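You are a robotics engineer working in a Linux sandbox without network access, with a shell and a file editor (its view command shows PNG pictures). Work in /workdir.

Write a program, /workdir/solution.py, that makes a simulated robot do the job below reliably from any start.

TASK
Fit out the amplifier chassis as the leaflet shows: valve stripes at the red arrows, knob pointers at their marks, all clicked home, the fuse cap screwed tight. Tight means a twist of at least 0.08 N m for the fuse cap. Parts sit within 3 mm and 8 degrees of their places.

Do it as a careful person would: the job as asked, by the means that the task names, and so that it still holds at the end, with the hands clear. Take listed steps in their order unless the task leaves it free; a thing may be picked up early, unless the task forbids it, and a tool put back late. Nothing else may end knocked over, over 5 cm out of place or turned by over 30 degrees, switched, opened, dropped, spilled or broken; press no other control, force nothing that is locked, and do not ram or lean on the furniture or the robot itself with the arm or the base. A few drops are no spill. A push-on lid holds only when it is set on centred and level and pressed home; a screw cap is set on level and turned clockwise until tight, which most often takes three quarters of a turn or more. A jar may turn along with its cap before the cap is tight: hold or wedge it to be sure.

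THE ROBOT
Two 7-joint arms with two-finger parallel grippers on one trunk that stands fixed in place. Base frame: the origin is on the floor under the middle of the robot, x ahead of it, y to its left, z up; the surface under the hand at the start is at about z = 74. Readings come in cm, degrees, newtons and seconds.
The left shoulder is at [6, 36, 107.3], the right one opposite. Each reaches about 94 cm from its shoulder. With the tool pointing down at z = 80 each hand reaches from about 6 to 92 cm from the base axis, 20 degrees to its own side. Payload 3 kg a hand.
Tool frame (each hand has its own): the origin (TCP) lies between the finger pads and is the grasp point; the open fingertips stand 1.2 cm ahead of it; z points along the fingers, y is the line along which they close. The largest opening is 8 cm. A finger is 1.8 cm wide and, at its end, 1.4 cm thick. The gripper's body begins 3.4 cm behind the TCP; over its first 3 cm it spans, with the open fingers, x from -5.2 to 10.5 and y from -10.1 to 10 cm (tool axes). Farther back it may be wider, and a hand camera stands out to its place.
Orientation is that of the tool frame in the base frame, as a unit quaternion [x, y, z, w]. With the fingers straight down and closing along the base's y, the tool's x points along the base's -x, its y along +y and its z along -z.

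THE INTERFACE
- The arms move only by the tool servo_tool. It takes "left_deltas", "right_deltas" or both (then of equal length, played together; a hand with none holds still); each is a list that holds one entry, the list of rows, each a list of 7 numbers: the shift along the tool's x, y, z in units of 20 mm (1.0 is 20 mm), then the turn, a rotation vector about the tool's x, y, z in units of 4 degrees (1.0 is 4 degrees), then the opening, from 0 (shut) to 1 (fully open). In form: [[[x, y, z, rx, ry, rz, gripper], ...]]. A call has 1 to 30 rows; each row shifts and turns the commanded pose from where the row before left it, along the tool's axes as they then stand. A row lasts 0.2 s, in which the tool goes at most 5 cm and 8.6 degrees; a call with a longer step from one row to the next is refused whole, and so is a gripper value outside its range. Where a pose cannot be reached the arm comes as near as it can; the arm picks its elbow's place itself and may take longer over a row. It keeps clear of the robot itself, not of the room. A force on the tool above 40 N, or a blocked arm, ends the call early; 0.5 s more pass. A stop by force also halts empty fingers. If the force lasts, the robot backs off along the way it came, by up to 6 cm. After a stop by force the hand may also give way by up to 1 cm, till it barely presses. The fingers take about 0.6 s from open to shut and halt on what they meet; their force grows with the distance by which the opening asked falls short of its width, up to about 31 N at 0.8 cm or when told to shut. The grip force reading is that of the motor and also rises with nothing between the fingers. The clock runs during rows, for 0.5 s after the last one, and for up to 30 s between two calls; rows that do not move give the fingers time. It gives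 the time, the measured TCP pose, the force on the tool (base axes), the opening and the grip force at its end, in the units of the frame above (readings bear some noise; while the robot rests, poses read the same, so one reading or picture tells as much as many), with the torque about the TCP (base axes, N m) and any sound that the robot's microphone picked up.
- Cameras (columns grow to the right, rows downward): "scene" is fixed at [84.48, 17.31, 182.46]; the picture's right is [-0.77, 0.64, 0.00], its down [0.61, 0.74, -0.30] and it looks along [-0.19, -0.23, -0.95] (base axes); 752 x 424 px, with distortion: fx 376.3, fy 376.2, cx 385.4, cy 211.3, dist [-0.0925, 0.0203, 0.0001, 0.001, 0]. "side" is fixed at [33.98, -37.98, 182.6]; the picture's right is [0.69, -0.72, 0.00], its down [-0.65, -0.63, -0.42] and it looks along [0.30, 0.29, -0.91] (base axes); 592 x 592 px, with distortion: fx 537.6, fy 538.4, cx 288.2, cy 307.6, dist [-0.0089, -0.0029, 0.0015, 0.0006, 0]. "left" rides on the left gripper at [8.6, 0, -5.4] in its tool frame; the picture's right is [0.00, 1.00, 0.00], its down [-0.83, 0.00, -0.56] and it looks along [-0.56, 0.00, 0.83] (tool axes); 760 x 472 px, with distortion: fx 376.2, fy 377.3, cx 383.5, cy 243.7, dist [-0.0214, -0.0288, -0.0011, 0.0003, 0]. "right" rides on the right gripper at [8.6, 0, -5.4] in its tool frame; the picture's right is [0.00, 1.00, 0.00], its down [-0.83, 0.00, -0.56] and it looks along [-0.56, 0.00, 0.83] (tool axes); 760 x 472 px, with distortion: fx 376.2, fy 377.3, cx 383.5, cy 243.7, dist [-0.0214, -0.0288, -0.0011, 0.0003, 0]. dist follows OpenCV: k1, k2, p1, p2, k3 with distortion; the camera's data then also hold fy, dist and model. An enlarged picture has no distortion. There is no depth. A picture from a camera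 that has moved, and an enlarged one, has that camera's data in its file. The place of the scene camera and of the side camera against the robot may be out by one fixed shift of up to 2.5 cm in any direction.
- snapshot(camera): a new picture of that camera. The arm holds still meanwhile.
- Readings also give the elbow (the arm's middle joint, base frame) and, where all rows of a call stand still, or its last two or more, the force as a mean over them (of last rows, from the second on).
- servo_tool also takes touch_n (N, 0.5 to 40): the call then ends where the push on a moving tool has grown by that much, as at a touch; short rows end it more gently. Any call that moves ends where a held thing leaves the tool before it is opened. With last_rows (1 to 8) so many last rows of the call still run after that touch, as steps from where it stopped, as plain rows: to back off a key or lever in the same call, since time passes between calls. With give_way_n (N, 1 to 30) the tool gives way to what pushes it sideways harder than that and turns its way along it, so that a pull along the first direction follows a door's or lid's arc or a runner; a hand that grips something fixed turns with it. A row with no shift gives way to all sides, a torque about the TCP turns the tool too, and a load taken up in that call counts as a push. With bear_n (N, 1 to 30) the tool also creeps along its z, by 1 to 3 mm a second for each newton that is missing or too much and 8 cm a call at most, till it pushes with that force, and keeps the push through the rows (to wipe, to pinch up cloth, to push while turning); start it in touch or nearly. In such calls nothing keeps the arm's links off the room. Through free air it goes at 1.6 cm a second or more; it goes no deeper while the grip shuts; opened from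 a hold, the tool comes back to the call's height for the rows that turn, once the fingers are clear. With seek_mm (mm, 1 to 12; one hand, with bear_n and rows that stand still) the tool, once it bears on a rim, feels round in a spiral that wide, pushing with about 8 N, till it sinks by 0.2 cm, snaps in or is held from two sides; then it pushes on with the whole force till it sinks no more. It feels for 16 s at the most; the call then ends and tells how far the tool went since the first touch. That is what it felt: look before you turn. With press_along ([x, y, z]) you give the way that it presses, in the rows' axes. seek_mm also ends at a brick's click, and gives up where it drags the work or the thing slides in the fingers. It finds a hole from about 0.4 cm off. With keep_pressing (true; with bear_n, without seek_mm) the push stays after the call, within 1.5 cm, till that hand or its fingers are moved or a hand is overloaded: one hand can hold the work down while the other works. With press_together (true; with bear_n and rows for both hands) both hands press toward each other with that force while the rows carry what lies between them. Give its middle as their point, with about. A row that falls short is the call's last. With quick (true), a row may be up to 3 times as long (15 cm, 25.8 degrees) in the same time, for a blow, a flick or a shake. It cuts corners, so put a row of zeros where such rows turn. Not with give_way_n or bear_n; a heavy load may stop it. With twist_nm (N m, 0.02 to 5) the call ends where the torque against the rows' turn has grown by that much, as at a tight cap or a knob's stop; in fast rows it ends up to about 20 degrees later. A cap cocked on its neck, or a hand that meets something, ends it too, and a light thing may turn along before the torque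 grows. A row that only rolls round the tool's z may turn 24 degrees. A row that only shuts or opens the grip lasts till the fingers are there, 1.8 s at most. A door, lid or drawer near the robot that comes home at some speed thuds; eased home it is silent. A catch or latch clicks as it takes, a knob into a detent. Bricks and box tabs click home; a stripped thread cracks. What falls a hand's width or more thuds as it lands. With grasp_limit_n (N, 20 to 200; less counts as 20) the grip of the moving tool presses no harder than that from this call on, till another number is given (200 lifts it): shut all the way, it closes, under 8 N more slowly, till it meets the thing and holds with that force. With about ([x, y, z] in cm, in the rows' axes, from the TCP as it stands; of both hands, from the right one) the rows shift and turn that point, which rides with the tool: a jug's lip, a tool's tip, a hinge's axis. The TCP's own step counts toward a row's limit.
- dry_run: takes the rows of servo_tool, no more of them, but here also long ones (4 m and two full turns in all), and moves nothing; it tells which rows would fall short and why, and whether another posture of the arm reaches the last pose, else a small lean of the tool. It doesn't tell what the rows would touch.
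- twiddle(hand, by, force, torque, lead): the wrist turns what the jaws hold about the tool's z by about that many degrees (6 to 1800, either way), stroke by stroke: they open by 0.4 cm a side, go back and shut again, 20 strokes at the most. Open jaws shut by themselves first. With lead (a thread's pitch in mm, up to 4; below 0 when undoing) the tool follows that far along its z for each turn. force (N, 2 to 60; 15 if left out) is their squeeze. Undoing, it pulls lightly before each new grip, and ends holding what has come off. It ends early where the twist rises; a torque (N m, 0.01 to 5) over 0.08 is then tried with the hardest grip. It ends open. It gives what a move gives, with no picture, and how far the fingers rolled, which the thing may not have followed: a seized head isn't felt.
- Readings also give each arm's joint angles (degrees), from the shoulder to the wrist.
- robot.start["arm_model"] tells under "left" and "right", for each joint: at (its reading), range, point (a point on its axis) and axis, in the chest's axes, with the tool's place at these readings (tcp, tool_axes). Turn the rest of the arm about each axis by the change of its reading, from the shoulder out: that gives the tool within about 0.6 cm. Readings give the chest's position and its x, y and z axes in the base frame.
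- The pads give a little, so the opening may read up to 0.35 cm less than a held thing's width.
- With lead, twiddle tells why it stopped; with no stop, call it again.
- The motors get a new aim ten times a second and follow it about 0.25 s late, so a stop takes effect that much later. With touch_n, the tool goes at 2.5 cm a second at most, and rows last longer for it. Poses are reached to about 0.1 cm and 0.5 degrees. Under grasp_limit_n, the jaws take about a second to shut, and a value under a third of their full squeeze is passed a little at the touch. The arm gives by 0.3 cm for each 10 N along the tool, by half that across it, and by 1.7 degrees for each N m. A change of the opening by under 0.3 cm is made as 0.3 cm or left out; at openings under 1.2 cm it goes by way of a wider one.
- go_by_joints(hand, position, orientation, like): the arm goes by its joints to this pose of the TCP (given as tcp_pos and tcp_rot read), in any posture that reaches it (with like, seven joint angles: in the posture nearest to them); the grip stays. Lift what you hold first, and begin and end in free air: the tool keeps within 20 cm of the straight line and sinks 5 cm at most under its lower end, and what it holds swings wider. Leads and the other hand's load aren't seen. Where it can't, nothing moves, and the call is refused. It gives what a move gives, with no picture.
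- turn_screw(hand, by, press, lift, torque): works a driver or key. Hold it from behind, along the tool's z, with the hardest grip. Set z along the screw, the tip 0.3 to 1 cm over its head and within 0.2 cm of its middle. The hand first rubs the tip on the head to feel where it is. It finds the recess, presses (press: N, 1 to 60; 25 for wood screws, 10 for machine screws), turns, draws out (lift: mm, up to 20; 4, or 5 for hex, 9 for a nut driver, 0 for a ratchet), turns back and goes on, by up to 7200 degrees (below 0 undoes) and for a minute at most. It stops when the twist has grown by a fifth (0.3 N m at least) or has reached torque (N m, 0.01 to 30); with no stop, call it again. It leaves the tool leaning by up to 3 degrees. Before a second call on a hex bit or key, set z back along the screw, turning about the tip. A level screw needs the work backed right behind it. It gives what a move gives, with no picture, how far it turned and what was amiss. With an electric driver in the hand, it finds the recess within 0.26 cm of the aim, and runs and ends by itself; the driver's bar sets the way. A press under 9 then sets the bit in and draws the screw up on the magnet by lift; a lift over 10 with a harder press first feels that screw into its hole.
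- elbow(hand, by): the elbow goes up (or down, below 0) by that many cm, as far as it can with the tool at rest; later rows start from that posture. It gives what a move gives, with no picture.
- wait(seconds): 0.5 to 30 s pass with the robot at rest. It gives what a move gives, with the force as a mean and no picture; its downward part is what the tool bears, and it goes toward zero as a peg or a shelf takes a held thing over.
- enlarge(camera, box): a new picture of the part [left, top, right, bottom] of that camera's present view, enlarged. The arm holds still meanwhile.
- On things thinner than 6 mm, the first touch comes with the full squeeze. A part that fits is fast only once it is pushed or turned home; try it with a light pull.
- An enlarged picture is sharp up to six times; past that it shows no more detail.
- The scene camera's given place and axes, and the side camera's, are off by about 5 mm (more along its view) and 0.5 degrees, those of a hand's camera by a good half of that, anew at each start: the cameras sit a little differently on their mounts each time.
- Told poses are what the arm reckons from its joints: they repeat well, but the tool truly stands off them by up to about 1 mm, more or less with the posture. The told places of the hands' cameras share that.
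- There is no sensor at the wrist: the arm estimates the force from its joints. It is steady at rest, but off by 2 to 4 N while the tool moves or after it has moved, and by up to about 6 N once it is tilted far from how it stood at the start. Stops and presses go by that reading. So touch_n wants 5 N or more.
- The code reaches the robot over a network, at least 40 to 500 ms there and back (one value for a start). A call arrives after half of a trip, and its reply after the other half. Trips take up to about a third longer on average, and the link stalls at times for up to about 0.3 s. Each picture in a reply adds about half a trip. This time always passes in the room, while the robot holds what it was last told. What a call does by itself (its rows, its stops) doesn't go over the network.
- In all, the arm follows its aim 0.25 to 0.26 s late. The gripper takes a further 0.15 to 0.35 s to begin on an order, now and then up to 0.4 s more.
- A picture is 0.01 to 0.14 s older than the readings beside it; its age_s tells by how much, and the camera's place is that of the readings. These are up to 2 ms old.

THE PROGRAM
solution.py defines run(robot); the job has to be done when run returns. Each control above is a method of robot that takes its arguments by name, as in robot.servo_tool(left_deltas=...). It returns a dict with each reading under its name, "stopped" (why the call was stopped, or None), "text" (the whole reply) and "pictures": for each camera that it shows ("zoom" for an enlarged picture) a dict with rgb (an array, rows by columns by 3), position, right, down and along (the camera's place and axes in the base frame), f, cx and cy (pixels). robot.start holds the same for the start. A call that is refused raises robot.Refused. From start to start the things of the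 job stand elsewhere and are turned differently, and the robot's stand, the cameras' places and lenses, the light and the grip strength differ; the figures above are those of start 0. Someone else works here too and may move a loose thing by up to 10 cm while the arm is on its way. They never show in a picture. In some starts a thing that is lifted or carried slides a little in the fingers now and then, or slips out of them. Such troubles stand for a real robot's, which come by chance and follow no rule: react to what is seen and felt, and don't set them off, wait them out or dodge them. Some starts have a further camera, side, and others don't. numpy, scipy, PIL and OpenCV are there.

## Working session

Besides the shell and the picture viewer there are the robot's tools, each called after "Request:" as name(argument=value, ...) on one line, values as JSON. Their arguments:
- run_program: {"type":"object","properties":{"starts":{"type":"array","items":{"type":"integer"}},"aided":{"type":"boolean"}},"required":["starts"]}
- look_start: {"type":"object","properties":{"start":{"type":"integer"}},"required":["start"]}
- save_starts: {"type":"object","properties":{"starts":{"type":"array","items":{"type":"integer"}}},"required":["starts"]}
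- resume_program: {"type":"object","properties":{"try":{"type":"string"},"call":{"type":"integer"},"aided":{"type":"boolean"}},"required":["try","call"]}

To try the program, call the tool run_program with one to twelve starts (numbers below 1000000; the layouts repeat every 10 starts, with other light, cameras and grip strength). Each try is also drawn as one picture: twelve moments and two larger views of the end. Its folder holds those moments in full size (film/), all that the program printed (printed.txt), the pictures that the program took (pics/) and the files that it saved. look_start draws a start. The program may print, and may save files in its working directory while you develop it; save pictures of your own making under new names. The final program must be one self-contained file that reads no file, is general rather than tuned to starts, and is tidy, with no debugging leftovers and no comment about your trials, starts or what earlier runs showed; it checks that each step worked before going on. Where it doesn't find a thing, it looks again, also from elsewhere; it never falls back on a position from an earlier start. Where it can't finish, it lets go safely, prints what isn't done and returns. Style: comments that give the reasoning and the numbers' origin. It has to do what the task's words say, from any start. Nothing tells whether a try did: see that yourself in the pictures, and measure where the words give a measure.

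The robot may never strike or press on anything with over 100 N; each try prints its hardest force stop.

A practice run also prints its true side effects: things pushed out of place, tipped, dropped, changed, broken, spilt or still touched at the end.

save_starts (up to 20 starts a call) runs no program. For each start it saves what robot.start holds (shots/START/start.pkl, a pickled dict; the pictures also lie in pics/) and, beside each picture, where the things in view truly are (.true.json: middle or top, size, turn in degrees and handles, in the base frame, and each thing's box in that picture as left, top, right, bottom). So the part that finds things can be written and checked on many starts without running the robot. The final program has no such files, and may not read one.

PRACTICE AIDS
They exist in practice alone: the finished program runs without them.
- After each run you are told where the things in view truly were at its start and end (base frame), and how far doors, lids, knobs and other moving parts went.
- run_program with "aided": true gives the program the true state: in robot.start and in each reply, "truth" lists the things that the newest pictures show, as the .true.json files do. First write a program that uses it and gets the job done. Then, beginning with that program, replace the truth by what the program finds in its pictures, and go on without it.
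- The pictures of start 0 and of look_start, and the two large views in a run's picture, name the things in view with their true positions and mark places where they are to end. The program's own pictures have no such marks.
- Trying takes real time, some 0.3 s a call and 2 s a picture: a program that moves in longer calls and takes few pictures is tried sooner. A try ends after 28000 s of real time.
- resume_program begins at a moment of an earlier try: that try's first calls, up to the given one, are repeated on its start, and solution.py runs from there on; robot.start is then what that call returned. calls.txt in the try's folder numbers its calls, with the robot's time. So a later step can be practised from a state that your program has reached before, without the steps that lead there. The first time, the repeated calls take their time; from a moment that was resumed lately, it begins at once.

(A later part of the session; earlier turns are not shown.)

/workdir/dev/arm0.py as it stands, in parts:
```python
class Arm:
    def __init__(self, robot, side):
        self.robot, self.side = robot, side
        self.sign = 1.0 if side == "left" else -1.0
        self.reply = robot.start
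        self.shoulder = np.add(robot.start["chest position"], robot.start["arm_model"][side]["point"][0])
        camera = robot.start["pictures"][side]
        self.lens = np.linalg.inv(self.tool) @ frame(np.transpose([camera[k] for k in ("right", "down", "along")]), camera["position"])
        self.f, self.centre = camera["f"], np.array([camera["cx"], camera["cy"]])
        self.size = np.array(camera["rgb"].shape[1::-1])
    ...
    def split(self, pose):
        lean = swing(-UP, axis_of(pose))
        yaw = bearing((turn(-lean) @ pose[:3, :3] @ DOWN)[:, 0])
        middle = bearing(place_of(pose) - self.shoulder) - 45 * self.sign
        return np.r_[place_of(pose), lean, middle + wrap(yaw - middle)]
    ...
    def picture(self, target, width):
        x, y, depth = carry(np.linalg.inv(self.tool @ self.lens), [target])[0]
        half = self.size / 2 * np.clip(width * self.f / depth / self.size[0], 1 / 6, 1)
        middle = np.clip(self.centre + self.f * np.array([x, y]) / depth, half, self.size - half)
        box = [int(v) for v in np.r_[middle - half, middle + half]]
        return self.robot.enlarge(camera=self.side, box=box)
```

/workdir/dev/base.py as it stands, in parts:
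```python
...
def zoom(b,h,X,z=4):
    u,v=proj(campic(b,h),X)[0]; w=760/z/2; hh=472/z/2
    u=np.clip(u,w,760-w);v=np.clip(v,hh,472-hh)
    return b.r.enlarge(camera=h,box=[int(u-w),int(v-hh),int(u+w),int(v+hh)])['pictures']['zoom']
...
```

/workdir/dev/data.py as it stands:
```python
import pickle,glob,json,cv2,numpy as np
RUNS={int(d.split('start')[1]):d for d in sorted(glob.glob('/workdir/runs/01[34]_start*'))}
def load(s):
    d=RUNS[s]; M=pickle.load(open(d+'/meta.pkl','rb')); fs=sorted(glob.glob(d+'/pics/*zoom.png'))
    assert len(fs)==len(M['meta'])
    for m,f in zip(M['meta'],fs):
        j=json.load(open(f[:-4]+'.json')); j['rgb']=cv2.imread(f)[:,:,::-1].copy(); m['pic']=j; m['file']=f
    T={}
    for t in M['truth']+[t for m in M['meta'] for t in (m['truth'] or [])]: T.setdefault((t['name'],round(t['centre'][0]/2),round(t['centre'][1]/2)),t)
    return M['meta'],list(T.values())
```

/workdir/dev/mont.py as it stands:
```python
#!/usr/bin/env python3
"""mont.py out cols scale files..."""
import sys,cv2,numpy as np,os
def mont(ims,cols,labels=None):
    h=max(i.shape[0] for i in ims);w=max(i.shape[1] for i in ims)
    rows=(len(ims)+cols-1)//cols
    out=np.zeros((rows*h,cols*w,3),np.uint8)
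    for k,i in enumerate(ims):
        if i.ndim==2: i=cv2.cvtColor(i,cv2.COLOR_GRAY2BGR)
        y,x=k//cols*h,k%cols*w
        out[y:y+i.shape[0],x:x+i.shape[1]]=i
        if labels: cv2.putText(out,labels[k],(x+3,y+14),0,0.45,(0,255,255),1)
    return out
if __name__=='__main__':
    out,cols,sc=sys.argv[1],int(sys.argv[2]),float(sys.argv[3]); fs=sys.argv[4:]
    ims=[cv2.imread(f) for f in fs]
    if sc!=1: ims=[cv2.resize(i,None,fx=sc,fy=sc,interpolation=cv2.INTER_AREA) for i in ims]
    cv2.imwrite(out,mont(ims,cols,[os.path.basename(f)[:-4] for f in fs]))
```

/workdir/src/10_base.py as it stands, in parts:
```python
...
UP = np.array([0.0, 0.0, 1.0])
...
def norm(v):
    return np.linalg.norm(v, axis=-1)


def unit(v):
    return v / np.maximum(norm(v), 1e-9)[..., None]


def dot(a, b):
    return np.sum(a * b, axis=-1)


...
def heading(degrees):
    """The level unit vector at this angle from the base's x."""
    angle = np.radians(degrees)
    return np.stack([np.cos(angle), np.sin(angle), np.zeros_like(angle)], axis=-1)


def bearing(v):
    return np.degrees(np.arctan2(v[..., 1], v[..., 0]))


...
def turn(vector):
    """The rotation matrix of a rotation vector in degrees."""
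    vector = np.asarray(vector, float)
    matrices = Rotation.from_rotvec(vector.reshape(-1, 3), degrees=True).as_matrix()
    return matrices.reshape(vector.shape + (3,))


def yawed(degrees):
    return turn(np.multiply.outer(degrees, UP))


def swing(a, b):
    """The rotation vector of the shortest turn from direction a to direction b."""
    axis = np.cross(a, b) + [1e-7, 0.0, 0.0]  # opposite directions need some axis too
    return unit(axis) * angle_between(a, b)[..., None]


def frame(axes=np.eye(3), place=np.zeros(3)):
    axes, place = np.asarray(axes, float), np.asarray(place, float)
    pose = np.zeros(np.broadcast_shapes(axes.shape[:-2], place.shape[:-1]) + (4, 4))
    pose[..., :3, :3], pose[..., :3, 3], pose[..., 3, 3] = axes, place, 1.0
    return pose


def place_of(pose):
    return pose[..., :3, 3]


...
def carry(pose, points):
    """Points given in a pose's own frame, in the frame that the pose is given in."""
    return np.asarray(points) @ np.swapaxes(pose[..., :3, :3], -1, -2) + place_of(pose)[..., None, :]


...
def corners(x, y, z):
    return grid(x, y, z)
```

```bash
cd /workdir
cat > src/20_shapes.py <<'E'


# ---------------------------------------------------------------------------------------------
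# Shapes.  Each one tells which edges and which coloured patches an eye at a given place sees.
# ---------------------------------------------------------------------------------------------

def circle(x, y, z, radius, count=16):
    """Points on a level circle, each with the direction of the edge there."""
    angles = (np.arange(count) + 0.5) * 360.0 / count
    return np.c_[[x, y, z] + radius * heading(angles), heading(angles + 90.0)]


def line(a, b, count=12):
    a, b = np.asarray(a, float), np.asarray(b, float)
    shares = (np.arange(count)[:, None] + 0.5) / count
    return np.c_[a + shares * (b - a), np.tile(unit(b - a), (count, 1))]


def rectangle(x, y, z, spacing=1.0):
    loop = [(x[0], y[0], z), (x[1], y[0], z), (x[1], y[1], z), (x[0], y[1], z)]
    return np.concatenate([line(a, b, max(3, int(norm(np.subtract(a, b)) / spacing)))
                           for a, b in zip(loop, loop[1:] + loop[:1])])


class Flat:
    """A thing whose edges stay where they are for any eye above it."""

    def __init__(self, edges, paint=()):
        self.wire = np.concatenate(edges)
        self.colours = np.array([COLOURS.index(colour) for colour, spots in paint for _ in spots], int)
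        self.spots = np.array([spot for _, spots in paint for spot in spots], float).reshape(-1, 3)

    def edges(self, eyes):
        wire = np.broadcast_to(self.wire, (len(eyes),) + self.wire.shape)
        return wire[..., :3], wire[..., 3:], np.ones(wire.shape[:2])

    def patches(self, eyes):
        spots = np.broadcast_to(self.spots, (len(eyes),) + self.spots.shape)
        return spots, self.colours, np.ones(spots.shape[:2])


class Turned:
    """A body of revolution.  Its frame is at its middle, with z towards the end that goes up.

    Heights are given from its foot.  solids and glass: (from, to, radius) of opaque and of clear
    cylinders; rings: (height, radius) of visible circles; dome: (height, radius) of the base of a
    round top; paint: (colour, from, to, radius) of a wall, or of a face where from equals to.
    """

    def __init__(self, length, solids, rings, paint, glass=(), dome=None):
        self.length, self.dome = length, dome
        self.solids = np.array(solids, float)
        self.walls = np.array([(z, r, min(1.0, (z1 - z0) / 2.0)) for z0, z1, r in [*solids, *glass]
                               for z in np.linspace(z0, z1, 2 * int(3 + z1 - z0) + 1)[1::2]])
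        self.rings = np.concatenate([circle(0, 0, z, r) for z, r in rings])
        spots = []
        for colour, z0, z1, r in paint:
            if z0 == z1:
                outward = UP if z0 > length / 2 else -UP
                spots += [(COLOURS.index(colour), *(r * side + z0 * UP), *outward, r * r)
                          for side in heading(np.array([45.0, 135.0, 225.0, 315.0]))]
            else:
                spots += [(COLOURS.index(colour), *(r * side + z * UP), *side, r * (z1 - z0) / 4)
                          for side in heading(np.array([-45.0, 0.0, 45.0])) for z in np.linspace(z0, z1, 7)[1::2]]
        self.spots = np.array(spots)

    def _facing(self, eyes):
        """Work in a frame at the foot that is spun so that the eye lies over its +x."""
        eye = np.c_[norm(eyes[:, :2]), np.zeros(len(eyes)), eyes[:, 2] + self.length / 2]
        return eye[:, None], frame(yawed(bearing(eyes)), -UP * self.length / 2)

    def _in_sight(self, points, eye):
        """False where the line from a point to the eye runs through one of the solids."""
        ray = eye - points
        rise = np.where(np.abs(ray[..., 2]) < 1e-6, 1e-6, ray[..., 2])
        nearest = -dot(points[..., :2], ray[..., :2]) / np.maximum(dot(ray[..., :2], ray[..., :2]), 1e-9)
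        clear = np.ones(ray.shape[:-1], bool)
        for z0, z1, radius in self.solids:
            a, b = (z0 + 0.02 - points[..., 2]) / rise, (z1 - 0.02 - points[..., 2]) / rise
            enter, leave = np.maximum(np.minimum(a, b), 0.0), np.maximum(a, b)
            share = np.clip(nearest, enter, np.maximum(enter, leave))[..., None]
            clear &= (leave <= enter) | (norm((points + share * ray)[..., :2]) > radius - 0.02)
        return clear

    def edges(self, eyes):
        eye, spun = self._facing(eyes)
        z, r, share = self.walls.T
        grazing = np.degrees(np.arccos(np.minimum(r / np.maximum(eye[..., 0], 1e-6), 1.0)))
        foreshortened = share * unit(eye)[..., 0] * (grazing > 0)
        pieces = [(r[:, None] * heading(side * grazing) + np.outer(z, UP), UP, foreshortened) for side in (-1, 1)]
        pieces.append((self.rings[:, :3], self.rings[:, 3:], np.ones((len(eyes), len(self.rings)))))
        if self.dome:
            # Squeezed along z the dome is part of a unit sphere, whose outline is a circle.
            base, radius = self.dome
            stretch = np.array([radius, radius, self.length - base])
            sight = (eye - base * UP) / stretch
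            far = norm(sight)[..., None]
            side = np.array([0.0, 1.0, 0.0])
            over = np.cross(sight / far, side)
            cos, sin = heading(np.linspace(20.0, 160.0, 8)).T[:2, :, None]
            rim = sight / far ** 2 + np.sqrt(1 - far ** -2.0) * (cos * side + sin * over)
            pieces.append((rim * stretch + base * UP, unit((cos * over - sin * side) * stretch), rim[..., 2] > 0))
        points, tangents = (np.concatenate([np.broadcast_to(p[k], p[2].shape + (3,)) for p in pieces], 1) for k in (0, 1))
        weights = np.concatenate([p[2] for p in pieces], 1) * self._in_sight(points, eye)
        return carry(spun, points), tangents @ np.swapaxes(spun[:, :3, :3], 1, 2), weights

    def patches(self, eyes):
        eye, spun = self._facing(eyes)
        points, outward, area = self.spots[:, 1:4], self.spots[:, 4:7], self.spots[:, 7]
        weights = area * np.maximum(dot(unit(eye - points), outward), 0.0) * self._in_sight(points, eye)
        return carry(spun, points), self.spots[:, 0].astype(int), weights
E
cat > src/30_view.py <<'E'


# ---------------------------------------------------------------------------------------------
# Pictures, and fitting shapes to them
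# ---------------------------------------------------------------------------------------------

def sample(image, pixels):
    """Bilinear values of an image at an array of (column, row); zero outside it."""
    flat = np.clip(pixels.reshape(-1, 2), -9.0, 9999.0).astype(np.float32)
    padded = np.concatenate([flat, np.zeros((-len(flat) % 512 + 512, 2), np.float32)])  # remap wants a 2-d map
    values = cv2.remap(image, padded.reshape(-1, 512, 2), None, cv2.INTER_LINEAR)
    return values.reshape((-1,) + image.shape[2:])[:len(flat)].reshape(pixels.shape[:-1] + image.shape[2:])


class View:
    """An undistorted picture from a hand's camera, with the pose it was taken from."""

    def __init__(self, picture, arm, target):
        self.arm, self.rgb, self.f = arm, picture["rgb"], picture["f"]
        self.centre = np.array([picture["cx"], picture["cy"]]) - 0.5  # array indices name pixel middles
        self.told = frame(np.transpose([picture[k] for k in ("right", "down", "along")]), picture["position"])
        self.scale = self.f / norm(target - place_of(self.told))  # pixels per cm at the target
        self.clear = np.zeros(self.rgb.shape[:2], np.uint8)
        self.clear[3:-3, 3:-3] = 1
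        # The square root evens out the grain between bright and shaded parts of a picture.
        smooth = cv2.GaussianBlur(np.sqrt(self.rgb.astype(np.float32) + 4.0), (0, 0), 0.9)
        gx, gy = (cv2.Sobel(smooth, cv2.CV_32F, dx, 1 - dx, scale=0.125) for dx in (1, 0))
        self.slopes = np.dstack([dot(gx, gx), dot(gx, gy), dot(gy, gy)])
        # Most of a picture is plain, so a low quantile of its slope measures the grain.
        self.faint = max(0.05, 3.5 * np.sqrt(np.quantile((self.slopes[..., 0] + self.slopes[..., 2])[::4, ::4], 0.3)))

    @property
    def camera(self):
        return self.told @ self.arm.mount

    def project(self, points):
        camera = self.camera
        local = (points - place_of(camera)) @ camera[:3, :3]
        return self.centre + self.f * local[..., :2] / np.maximum(local[..., 2:], 0.5)

    def shows(self, points):
        return sample(self.clear, self.project(points)) > 0

    def hide(self, points):
        """Leave out of all fits what lies behind the convex hull of these points."""
        hull = cv2.convexHull(np.clip(self.project(points), -5000, 5000).astype(np.int32))
        cv2.fillConvexPoly(self.clear, hull, 0)

    def outline(self, shape, poses):
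        """The edge points of a shape at each of these poses, their directions and weights."""
        eyes = carry(np.linalg.inv(poses), [place_of(self.camera)])[:, 0]
        points, tangents, weights = shape.edges(eyes)
        return carry(poses, points), tangents @ np.swapaxes(poses[:, :3, :3], 1, 2), weights

    @staticmethod
    def contrast(slopes, along):
        """How steeply the colour changes across a direction; nil for edges 35 degrees off it."""
        x, y = along[..., 0], along[..., 1]
        lengthwise = slopes[..., 0] * x * x + 2 * slopes[..., 1] * x * y + slopes[..., 2] * y * y
        return np.sqrt(np.maximum(slopes[..., 0] + slopes[..., 2] - 3 * lengthwise, 0.0))

    def match(self, points, tangents, reach):
        """For each edge point the likeliest edge in the picture within reach.

        Gives the direction in which the point would have to move, how far, and a strength 0 to 1.
        """
        across = unit(np.cross(tangents, points - place_of(self.camera)))
        here = self.project(points)
        sideways = (self.project(points + 0.01 * across) - here) / 0.01
        along = unit(self.project(points + 0.01 * tangents) - here)
        count = int(np.clip(reach * self.scale, 2, 24)) + 1
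        offsets = np.arange(-count, count + 1, dtype=np.float32) * reach / (count - 1)
        pixels = here[..., None, :].astype(np.float32) + offsets[:, None] * sideways[..., None, :].astype(np.float32)
        steep = self.contrast(sample(self.slopes, pixels), along[..., None, :].astype(np.float32))
        before, peak, after = steep[..., :-2], steep[..., 1:-1], steep[..., 2:]
        merit = (peak > before) * (peak >= after) * peak / (peak + 3 * self.faint) * np.exp(-(offsets[1:-1] / reach) ** 2)
        best = merit.argmax(-1)[..., None]
        before, peak, after, merit = (np.take_along_axis(a, best, -1)[..., 0] for a in (before, peak, after, merit))
        between = np.clip(0.5 * (before - after) / np.minimum(before - 2 * peak + after, -1e-6), -0.5, 0.5)
        distance = offsets[best[..., 0] + 1] + between * (offsets[1] - offsets[0])
        return across, distance, (merit > 0) * peak ** 2 / (peak ** 2 + self.faint ** 2)

    def pulls(self, shape, poses, reach):
        """What this picture says about a small move (shift, turn in radians) of each pose.

        Gives the normal equations of a robust fit, and the points and directions behind them.
        """
        points, tangents, weights = self.outline(shape, poses)
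        weights = weights * self.shows(points)
        across, distance, strength = self.match(points, tangents, reach)
        levers = np.concatenate([across, np.cross(points - place_of(poses)[:, None], across)], -1)
        # Neighbouring points share their errors: count each as if it were good to 0.1 cm.
        weights = weights * strength / (1 + (distance / (0.4 * reach)) ** 2) / 0.1 ** 2
        weighted = np.swapaxes(levers * weights[..., None], 1, 2)
        return weighted @ levers, (weighted @ distance[..., None])[..., 0]


def moved(poses, step):
    return frame(turn(np.degrees(step[..., 3:])) @ poses[..., :3, :3], place_of(poses) + step[..., :3])


def doubt(shift, tilt, axes=np.eye(3)):
    """The information in a guess that is good to these cm and degrees along and about the axes."""
    information = np.zeros((6, 6))
    information[:3, :3] = axes / np.square(np.broadcast_to(shift, 3)) @ axes.T
    information[3:, 3:] = axes / np.square(np.radians(np.broadcast_to(tilt, 3))) @ axes.T
    return information


def refine(views, shape, poses, prior, reaches=(0.5, 0.35, 0.2, 0.12, 0.12)):
    """Pull a stack of guessed poses onto the edges in the views, with a narrowing search."""
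    poses, travelled = poses.copy(), np.zeros((len(poses), 6))
    prior = np.broadcast_to(prior, (len(poses), 6, 6))
    for reach in reaches:
        matrix, vector = prior.copy(), -(prior @ travelled[..., None])[..., 0]
        for view in views:
            near = view.covers(poses, shape)
            if near.any():
                more = view.pulls(shape, poses[near], reach)
                matrix[near] += more[0]
                vector[near] += more[1]
        step = np.linalg.solve(matrix, vector[..., None])[..., 0]
        poses, travelled = moved(poses, step), travelled + step
    return poses
E
python3 - <<'E'
import re
s=open('/workdir/src/30_view.py').read()
s=s.replace('''    def hide(self, points):''','''    def covers(self, poses, shape):
        """For which of these poses the shape is at least partly in the picture."""
        off = np.abs(self.project(place_of(poses)) - np.array(self.clear.shape[::-1]) / 2)
        return np.all(off < np.array(self.clear.shape[::-1]) / 2 + shape.length / 2 * self.scale, axis=-1)

    def hide(self, points):''')
open('/workdir/src/30_view.py','w').write(s)
s=open('/workdir/src/20_shapes.py').read()
s=s.replace('''        self.wire = np.concatenate(edges)
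''','''        self.wire = np.concatenate(edges)
        self.length = 2 * norm(self.wire[:, :3]).max()
''')
open('/workdir/src/20_shapes.py','w').write(s)
E
cat > dev/env.py <<'E'
import sys,glob,time; sys.path.insert(0,'/workdir/dev')
from data import load,RUNS
from mont import mont
COLOURS=['dark','red','orange','yellow','green','blue','cream','grey','wood','mat']
for f in sorted(glob.glob('/workdir/src/[0-9]*.py')): exec(compile(open(f).read(),f,'exec'))
class FakeArm:
    def __init__(s,side): s.side=side; s.mount=np.eye(4); s.white=np.ones(3)
def views_of(s):
    M,T=load(s); arms={k:FakeArm(k) for k in('left','right')}; V=[]
    for m in M:
        v=View(m['pic'],arms[m['side']],m['target']); v.tag=m['tag']; v.tool=m['tool']; v.file=m['file']; v.target=m['target']
        for sg in(-1,1): v.hide(carry(m['tool'],np.r_[corners((-1.1,1.1),(sg*3.9,sg*5.6),(1.35,-1)),corners((-1.3,1.3),(sg*3.9,sg*7),(-3.5,-2))]))
        V.append(v)
    return V,T,arms
def draw(v,items,gain=1.0):
    im=np.ascontiguousarray((255*np.clip(v.rgb[:,:,::-1]*gain/255.,0,1)**0.8).astype(np.uint8))
    for shape,pose,*c in items:
        X,T,w=v.outline(shape,pose[None])
        for u in v.project(X[0][w[0]>0]):
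            if abs(u).max()<3000: cv2.circle(im,(int(u[0]*16),int(u[1]*16)),20,c[0] if c else (0,255,0),-1,cv2.LINE_AA,4)
    return im
def crop(v,im,X,cm,size=260):
    u=v.project(np.array([X]))[0]; h=cm*v.f/norm(X-place_of(v.camera))/2; k=size/(2*h)
    return cv2.warpAffine(im,np.array([[k,0,-(u[0]-h)*k],[0,k,-(u[1]-h)*k]]),(size,size),flags=cv2.INTER_AREA if k<1 else cv2.INTER_CUBIC)
E
cat > dev/cal0.py <<'E'
exec(open('/workdir/dev/env.py').read())
def chassis(P):
    E=[]
    for i in range(5): E+=[circle(-7.3,13-5.3*i,0,P['kro']),circle(-7.3,13-5.3*i,0,P['kri'])]
    for i in range(3):
        E+=[circle(5.6,12.5-6.5*i,P['bh'],P['bro']),circle(5.6,12.5-6.5*i,P['bh'],P['bri']),circle(-1.8,12.5-6*i,P['sh'],P['sro']),circle(-1.8,12.5-6*i,P['sh'],P['sri'])]
    for y in(P['cy1'],P['cy2']): E+=[circle(-1.8,y,P['ch'],P['cro']),circle(-1.8,y,P['ch'],P['cri'])]
    E+=[line((P['st'],-15,0),(P['st'],15,0),20)]
    return Flat(E)
P=dict(kro=1.565,kri=1.255,bh=1.24,bro=1.685,bri=0.97,sh=0.84,sro=1.11,sri=0.655,cy1=-5.85,cy2=-12.45,ch=1.5,cro=2.085,cri=1.86,st=-5.15)
def adjoint(camera,about):
    # small move of the camera in its own frame -> the same move about `about` in base axes
    R=camera[:3,:3]; A=np.zeros((6,6)); A[:3,:3]=A[3:,3:]=R
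    A[:3,3:]=np.cross(R.T,about-place_of(camera)).T
    return A
def calibrate(views,shape,pose,arms,slop=(0.06,0.08)):
    total=np.zeros(6+6*len(arms)); prior=np.zeros((len(total),)*2)
    prior[:6,:6]=doubt(5,(0.05,0.05,10))
    for k in range(len(arms)): prior[6+6*k:12+6*k,6+6*k:12+6*k]=doubt((0.25,0.25,0.5),0.3)
    for reach in (0.7,0.5,0.35,0.25,0.15,0.12,0.12):
        M=prior.copy(); b=-prior@total
        for v in views:
            m,r=(a[0] for a in v.pulls(shape,pose[None],reach))
            A=adjoint(v.camera,place_of(pose))
            Ct=adjoint(v.tool,place_of(pose)); S=Ct@np.linalg.inv(doubt(*slop))@Ct.T
            soft=np.linalg.inv(np.eye(6)+m@S); m,r=soft@m,soft@r
            J=np.zeros((6,len(total))); J[:,:6]=np.eye(6); k=arms.index(v.arm); J[:,6+6*k:12+6*k]=-A
            M+=J.T@m@J; b+=J.T@r
        step=np.linalg.solve(M,b); total+=step; pose=moved(pose,step[:6])
        for k,a in enumerate(arms): a.mount=a.mount@moved(np.eye(4),step[6+6*k:12+6*k])
    return pose,total,np.sqrt(np.diag(np.linalg.inv(M)))
if __name__=='__main__':
  np.set_printoptions(precision=2,suppress=True,linewidth=200)
  for s in RUNS:
    V,T,arms=views_of(s); C=np.array([t['centre'] for t in T if 'chassis' in t['name']][0]); C[2]=79.3
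    t0=time.time()
    pose,tot,sd=calibrate([v for v in V if v.tag=='cal'],chassis(P),frame(place=C),list(arms.values()))
    print(s,place_of(pose)-C,round(bearing(pose[:3,0]),2),tot[6:9],np.degrees(tot[9:12]),tot[12:15],np.degrees(tot[15:]),np.round([v.faint for v in V[3::20]],3))
  print(sd,time.time()-t0)
E
python3 dev/cal0.py
```

```text
3 [-0.   -0.12  0.11] -0.0 [ 0.04 -0.06  0.53] [0.26 0.02 0.04] [-0.04  0.13 -0.18] [-0.01  0.07 -0.03] [0.17 0.17]
0 [ 0.03 -0.05  0.16] 0.05 [-0.14 -0.04 -0.11] [-0.01 -0.01 -0.01] [-0.06 -0.03  0.56] [ 0.12 -0.28 -0.08] [0.12 0.22]
1 [0.01 0.01 0.09] 0.19 [0.05 0.13 0.16] [-0.05 -0.11 -0.01] [ 0.05 -0.    0.54] [ 0.2   0.1  -0.11] [0.18 0.12]
11 [ 0.05 -0.03  0.  ] 0.13 [-0.21 -0.19  0.05] [0.13 0.37 0.48] [ 0.03 -0.08 -0.23] [ 0.35 -0.15 -0.08] [0.27 0.12]
14 [-0.06  0.01  0.05] 0.0 [-0.1   0.01 -0.47] [ 0.33 -0.21 -0.19] [-0.14  0.11  0.68] [-0.06 -0.07  0.12] [0.2  0.12]
17 [ 0.04 -0.11  0.1 ] -0.01 [-0.09 -0.07  0.09] [0.13 0.19 0.35] [ 0.13 -0.06 -0.01] [ 0.12  0.13 -0.02] [0.12 0.19]
2 [ 0.02 -0.04 -0.06] 0.04 [-0.13 -0.15  0.12] [0.25 0.16 0.55] [ 0.02  0.04 -0.96] [-0.15 -0.06  0.1 ] [0.14 0.22]
4 [-0.02  0.02  0.15] -0.19 [-0.21 -0.08  0.05] [-0.09  0.05  0.16] [0.28 0.1  0.46] [0.06 0.22 0.09] [0.12 0.14]
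5 [-0.03 -0.   -0.03] -0.03 [ 0.08 -0.21  0.16] [0.01 0.13 0.32] [-0.05  0.2  -0.67] [ 0.14  0.   -0.25] [0.21 0.17]
6 [0.07 0.06 0.11] 0.15 [-0.17 -0.09 -0.51] [ 0.2  -0.02  0.25] [ 0.04 -0.09 -0.3 ] [0.14 0.05 0.09] [0.24 0.2 ]
7 [-0.03  0.12  0.09] 0.22 [0.04 0.17 0.29] [ 0.29 -0.05 -0.3 ] [ 0.09 -0.07 -0.03] [ 0.11 -0.17 -0.18] [0.12 0.16]
8 [ 0.03 -0.06  0.04] -0.13 [ 0.31 -0.01 -0.29] [ 0.13  0.07 -0.2 ] [-0.06  0.04  0.36] [ 0.34 -0.14 -0.25] [0.15 0.12]
9 [-0.03 -0.06  0.04] 0.12 [ 0.19  0.   -0.14] [-0.28  0.01 -0.1 ] [-0.06 -0.1   0.18] [ 0.17 -0.1   0.09] [0.11 0.11]
[0.03 0.03 0.11 0.   0.   0.   0.07 0.1  0.08 0.   0.   0.   0.07 0.1  0.08 0.   0.   0.  ] 0.059195756912231445
```

```bash
cd /workdir; python3 - <<'E'
s=open('/workdir/src/20_shapes.py').read()
s=s.replace('''        self.solids = np.array(solids, float)
''','''        self.solids = list(solids)
        if dome:  # the cylinder inside the dome stands for it where it hides things
            self.solids.append((dome[0], (dome[0] + length) / 2, 0.86 * dome[1]))
''')
open('/workdir/src/20_shapes.py','w').write(s)
E
cat > dev/prof.py <<'E'
exec(open('/workdir/dev/cal0.py').read().split("if __name__")[0])
import pickle,os,json
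from scipy.optimize import least_squares
def big(L,Q): return Turned(L,[(Q['b0'],Q['b1'],Q['br']),(Q['m0'],L-Q['m1'],Q['ar'])],[(Q['b0'],Q['br0']),(Q['b1'],Q['br']),(Q['g0'],Q['gr']),(Q['m0'],Q['mr']),(L-Q['m1'],Q['mr']),(L-Q['d'],Q['gr'])],[('dark',1,2.8,1.6)],[(3.1,L-0.9,Q['gr'])],(L-Q['d'],Q['gr']))
QB=dict(b0=0.9,b1=2.8,br=1.6,br0=1.58,g0=3.0,gr=1.4,m0=4.05,m1=1.8,mr=1.25,ar=0.9,d=0.8)
MAKE={'output valve':(lambda Q:big(9.3,Q),QB),'rectifier valve':(lambda Q:big(7.7,Q),QB),
'small valve':(lambda Q:Turned(5.7,[(Q['m0'],Q['m1'],Q['ar'])],[(Q['m0'],Q['mr']),(Q['m1'],Q['mr']),(Q['d'],Q['gr'])],[('grey',2,4,0.6)],[(1.0,5.1,Q['gr'])],(Q['d'],Q['gr'])),dict(m0=1.55,m1=4.35,mr=0.9,ar=0.6,gr=1.0,d=5.15)),
'screening can':(lambda Q:Turned(6.5,[(0,6.5,Q['r'])],[(0,Q['r']),(0,Q['ri']),(Q['g'],Q['r']),(6.5,Q['rt']),(6.5,Q['h'])],[('grey',1,5,1.4)]),dict(r=1.4,ri=1.2,g=6.15,rt=1.38,h=0.55)),
'filter capacitor':(lambda Q:Turned(5.8,[(0.1,5.55,Q['r'])],[(Q['b'],Q['r']),(Q['y0'],Q['r']),(Q['y1'],Q['r']),(5.8,Q['rt'])],[('blue',1,4,1.75)]),dict(r=1.75,b=0.05,y0=4.55,y1=5.05,rt=1.45)),
'knob':(lambda Q:Turned(1.8,[(0,1.75,Q['r'])],[(0,Q['r']),(Q['g'],Q['r']),(Q['t'],Q['rt'])],[('blue',0.2,1.4,1.15)]),dict(r=1.13,g=1.4,t=1.75,rt=1.08)),
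'glass fuse':(lambda Q:Turned(3.2,[(Q['c'],3.2,Q['r'])],[(Q['c'],Q['r']),(3.18,Q['r'])],[('grey',1,2,0.3)],[(1.3,2.6,Q['g'])]),dict(c=2.65,r=0.3,g=0.28))}
def agree(views,shape,poses,reach=0.1):
    num=np.zeros(len(poses));den=np.zeros(len(poses))+1e-6
    for v in views:
        X,T,w=v.outline(shape,poses); w=w*v.shows(X); _,d,s=v.match(X,T,reach); num+=(w*s).sum(1);den+=w.sum(1)
    return num/den
def allviews(s):
    V,T,arms=views_of(s); C=np.array([t['centre'] for t in T if 'chassis' in t['name']][0]); C[2]=79.3
    pose,_,_=calibrate([v for v in V if v.tag=='cal'],chassis(P),frame(place=C),list(arms.values()))
    V=[v for v in V if v.tag=='survey']
    if s==2:
        for i,f in enumerate(sorted(glob.glob('/workdir/runs/006_start2/pics/*zoom.png'))):
            if i<15 or 30<=i<33: continue
            j=json.load(open(f[:-4]+'.json')); j['rgb']=cv2.imread(f)[:,:,::-1].copy()
            v=View(j,arms['right' if i<30 else 'left'],np.array(j['position'])+28*np.array(j['along'])); v.tag='close'; V.append(v)
    return V,T,arms,pose
def kind(t): return 'knob' if 'knob' in t['name'] else t['name']
if __name__=='__main__':
  inst={}
  for s in RUNS:
    V,T,arms,_=allviews(s)
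    for t in T:
        k=kind(t)
        if k not in MAKE: continue
        sh=MAKE[k][0](MAKE[k][1]); c=np.array(t['centre'],float)
        Vs=[v for v in V if v.shows(c[None])[0]]
        if t['tilt']==0: poses=frame(place=c)[None]; pr=doubt(0.2,2)
        else:
            a=np.arange(0,360,10.); ax=heading(a)*np.sin(np.radians(t['tilt']))+UP*np.cos(np.radians(t['tilt'])); poses=frame(turn(swing(UP,ax)),c); pr=doubt(0.2,6)
        poses=refine(Vs,sh,poses,pr); a=agree(Vs,sh,poses); b=a.argmax()
        inst[s,t['name'],tuple(c)]=(k,poses[b],a[b],t)
        if norm(place_of(poses[b])-c)>0.27 or a[b]<0.5: print(s,t['name'],t['tilt'],len(Vs),np.round(place_of(poses[b])-c,2),a[b].round(2))
  pickle.dump(inst,open('/workdir/dev/inst.pkl','wb'))
  for k in MAKE:
    for ly in (0,1):
      x=[(*(place_of(p)-t['centre']),a) for kk,p,a,t in inst.values() if kk==k and (t['tilt']>0)==ly]
      if x: print(k,ly,len(x),np.mean(x,0).round(2),np.std(x,0).round(2))
E
time python3 dev/prof.py
```

```text
3 output valve 92 5 [ 0.06 -0.28 -0.03] 0.69
0 output valve 0 4 [ 0.04 -0.08  0.29] 0.79
17 output valve 0 4 [-0.   -0.14  0.24] 0.61
2 small valve 0 14 [ 0.01 -0.21  0.2 ] 0.74
5 small valve 0 6 [ 0.02 -0.14  0.02] 0.47
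5 output valve 92 4 [-0.17 -0.13  0.25] 0.41
7 output valve 0 4 [-0.05  0.14  0.23] 0.8
7 filter capacitor 100 5 [ 0.06  0.09 -0.25] 0.8
7 filter capacitor 90 6 [-0.02  0.2  -0.23] 0.89
output valve 0 19 [-0.   -0.06  0.2   0.75] [0.05 0.09 0.04 0.09]
output valve 1 7 [-0.04 -0.11  0.06  0.65] [0.1  0.13 0.1  0.11]
rectifier valve 0 13 [ 0.02 -0.03  0.11  0.7 ] [0.06 0.07 0.03 0.09]
small valve 0 31 [ 0.01 -0.05  0.04  0.79] [0.05 0.1  0.06 0.12]
small valve 1 8 [ 0.   -0.07 -0.02  0.7 ] [0.05 0.11 0.08 0.1 ]
screening can 0 19 [ 0.02 -0.02 -0.03  0.84] [0.04 0.09 0.07 0.03]
screening can 1 20 [ 0.01 -0.02 -0.08  0.79] [0.06 0.07 0.07 0.03]
filter capacitor 0 3 [-0.02 -0.03  0.15  0.91] [0.05 0.04 0.06 0.02]
filter capacitor 1 23 [ 0.01 -0.01 -0.08  0.87] [0.07 0.09 0.09 0.04]
knob 0 36 [ 0.02 -0.03  0.02  0.87] [0.07 0.1  0.07 0.12]
knob 1 3 [-0.02  0.04 -0.03  0.9 ] [0.01 0.07 0.09 0.03]
glass fuse 0 13 [-0.   -0.03 -0.02  0.91] [0.04 0.06 0.08 0.03]
real	0m31.003s
user	0m30.168s
sys	0m0.655s
```

```bash
cd /workdir; cat > dev/prof2.py <<'E'
exec(open('/workdir/dev/prof.py').read().split("if __name__")[0])
inst=pickle.load(open('/workdir/dev/inst.pkl','rb'))
D={}
for s in (2,0,1,3,7,8):
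    V,T,arms,_=allviews(s)
    for (ss,n,c),(k,p,a,t) in inst.items():
        if ss==s and a>0.55: D.setdefault(k,[]).append([p,t,[v for v in V if v.shows(np.array(c)[None])[0]]])
OUT={}
for k,(mk,Q0) in MAKE.items():
    Q=dict(Q0); names=list(Q); I=D[k]
    for reach in (0.25,0.2,0.15,0.12,0.1,0.1):
        sh=mk(Q); n=len(names); M=np.eye(n)/0.2**2; b=np.zeros(n); shs=[mk({**Q,q:Q[q]+1e-3}) for q in names]
        for it in I:
            p,t,Vs=it; c=np.array(t['centre'],float)
            pr=doubt((0.15,0.15,0.05),1 if t['tilt']==0 else 10)
            H=np.zeros((n+6,n+6)); g=np.zeros(n+6); H[n:,n:]=pr; g[n:n+3]=pr[:3,:3]@(c-place_of(p))
            for v in Vs:
                X,Tn,w=(a[0] for a in v.outline(sh,p[None])); w=w*v.shows(X); m,d,st=v.match(X,Tn,reach)
                Js=[]
                for s2 in shs:
                    X2=v.outline(s2,p[None])[0][0]; Js.append(dot(X2-X,m)/1e-3 if X2.shape==X.shape else 0*d)
                J=np.c_[np.array(Js).T,m,np.cross(X-place_of(p),m)]; J[np.abs(J).max(1)>20]=0
                w=w*st/(1+(d/(0.4*reach))**2)/0.1**2*(3 if v.tag=='close' else 1)
                h=J.T@(J*w[:,None]); gg=J.T@(w*d)
                # per-view slop
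                S=np.linalg.inv(h[n:n+3,n:n+3]+np.eye(3)/0.06**2); H+=h-h[:,n:n+3]@S@h[n:n+3]; g+=gg-h[:,n:n+3]@S@gg[n:n+3]
            K=np.linalg.inv(H[n:,n:]); M+=H[:n,:n]-H[:n,n:]@K@H[n:,:n]; b+=g[:n]-H[:n,n:]@K@g[n:]; it.append((K,H[n:,:n],g[n:]))
        dq=np.linalg.solve(M,b)
        for it in I:
            K,Hq,g=it.pop(); it[0]=moved(it[0],K@(g-Hq@dq))
        for q,x in zip(names,dq): Q[q]+=x
    print(k,len(I),{q:round(float(x),2) for q,x in Q.items()}); OUT[k]=Q
ims=[]
for k in MAKE:
    sh=MAKE[k][0](OUT[k]); L=[(p,v) for p,t,Vs in D[k] for v in Vs if v.tag=='close' and norm(v.project(place_of(p)[None])[0]-[380,236])<170]
    L=sorted(L,key=lambda a:-a[1].f)[:6]
    for p,v in (L*6)[:6]: ims.append(crop(v,draw(v,[(sh,p)],1.2),place_of(p),sh.length+1.8))
cv2.imwrite('/workdir/pics/a.png',mont(ims,6))
E
time python3 dev/prof2.py
```

```text
Traceback (most recent call last):
  File "/workdir/dev/prof2.py", line 1, in <module>
    exec(open('/workdir/dev/prof.py').read().split("if __name__")[0])
    ~~~~^^^^^^^^^^^^^^^^^^^^^^^^^^^^^^^^^^^^^^^^^^^^^^^^^^^^^^^^^^^^^
  File "<string>", line 1
    exec(open('/workdir/dev/cal0.py').read().split("
                                                   ^
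SyntaxError: unterminated string literal (detected at line 1)

real	0m0.038s
user	0m0.029s
sys	0m0.008s
```

View /workdir/pics/a.png

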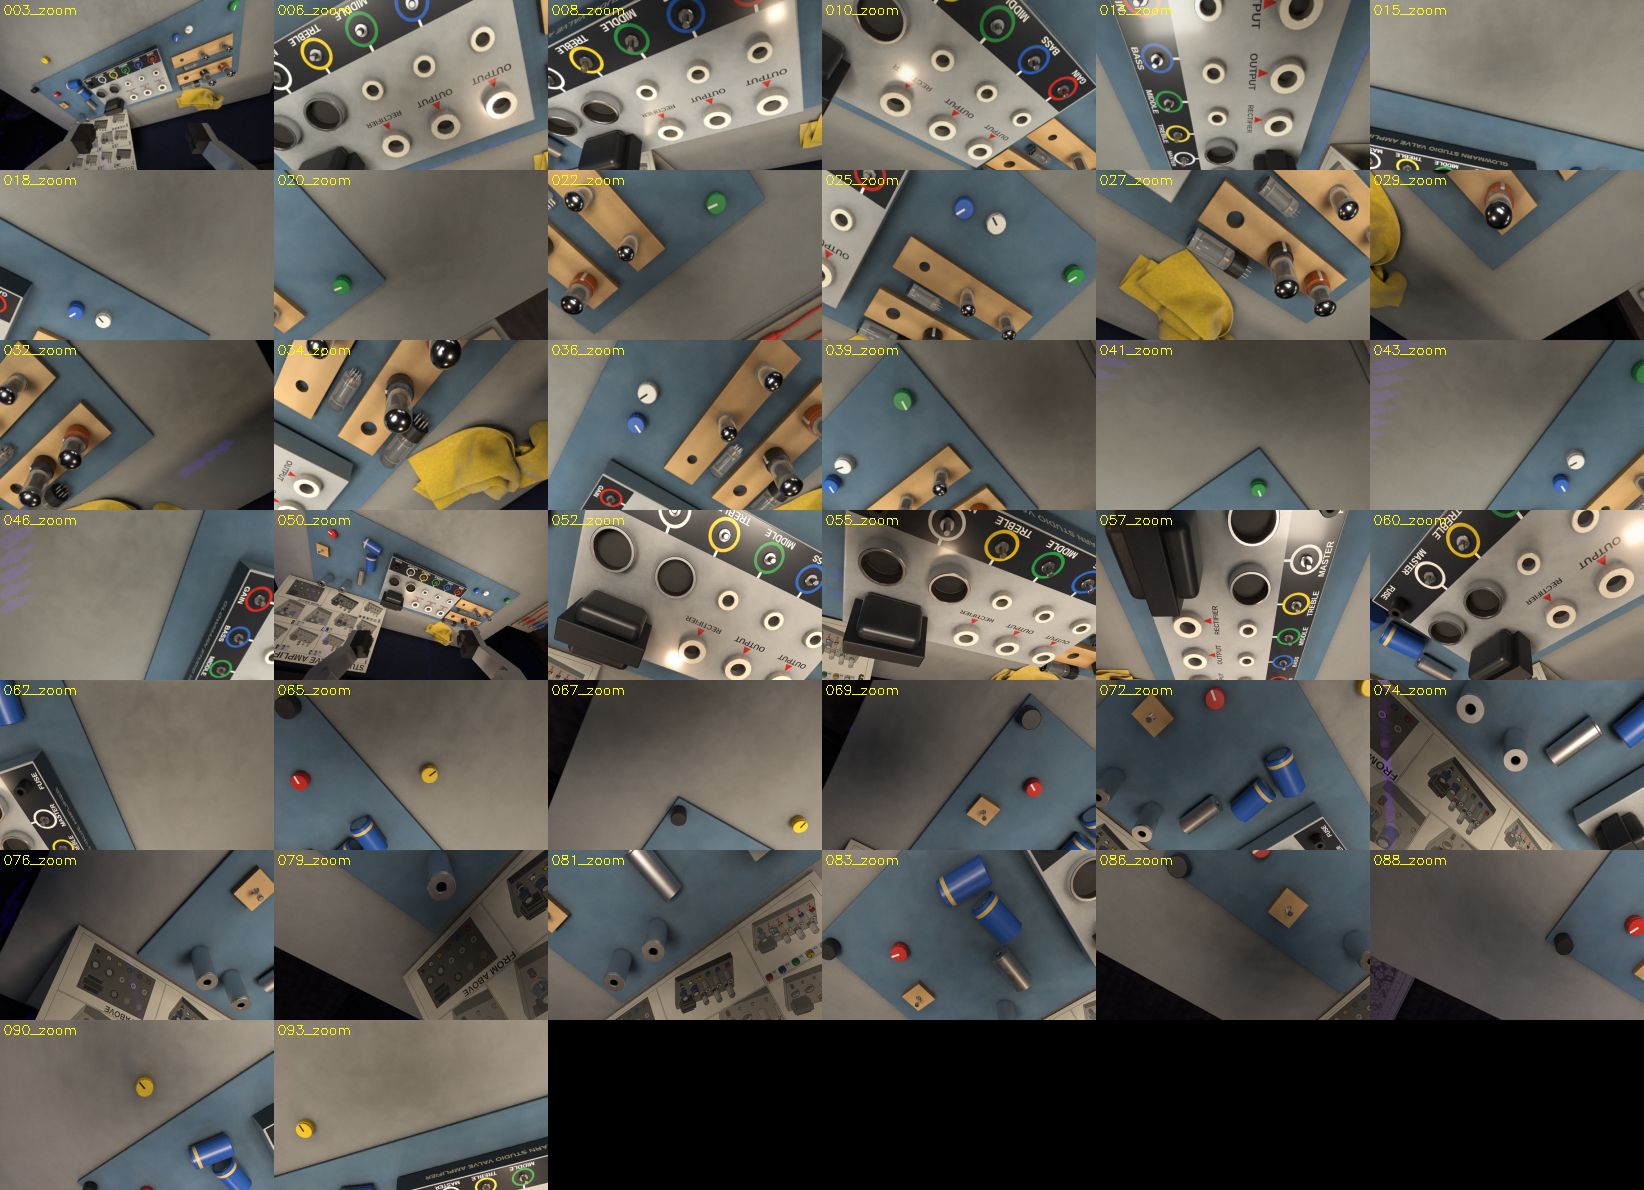

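```bash
cd /workdir; sed -i '1s/.*/exec(open("\/workdir\/dev\/prof.py").read().rsplit("if __name__",1)[0])/' dev/prof2.py; rm pics/a.png; time python3 dev/prof2.py
```

```text
output valve 12 {'b0': 1.24, 'b1': 3.13, 'br': 1.57, 'br0': 1.57, 'g0': 3.19, 'gr': 1.34, 'm0': 4.32, 'm1': 1.59, 'mr': 1.25, 'ar': 0.86, 'd': 0.57}
rectifier valve 6 {'b0': 1.22, 'b1': 3.09, 'br': 1.59, 'br0': 1.58, 'g0': 3.15, 'gr': 1.33, 'm0': 4.05, 'm1': 1.24, 'mr': 1.26, 'ar': 0.87, 'd': 0.64}
small valve 18 {'m0': 1.72, 'm1': 4.44, 'mr': 0.89, 'ar': 0.63, 'gr': 0.95, 'd': 5.3}
screening can 18 {'r': 1.37, 'ri': 1.17, 'g': 6.22, 'rt': 1.33, 'h': 0.5}
filter capacitor 12 {'r': 1.73, 'b': 0.06, 'y0': 4.66, 'y1': 5.19, 'rt': 1.36}
knob 18 {'r': 1.12, 'g': 1.35, 't': 1.72, 'rt': 1.11}
glass fuse 6 {'c': 2.68, 'r': 0.29, 'g': 0.3}
real	0m18.427s
user	0m17.574s
sys	0m1.024s
```

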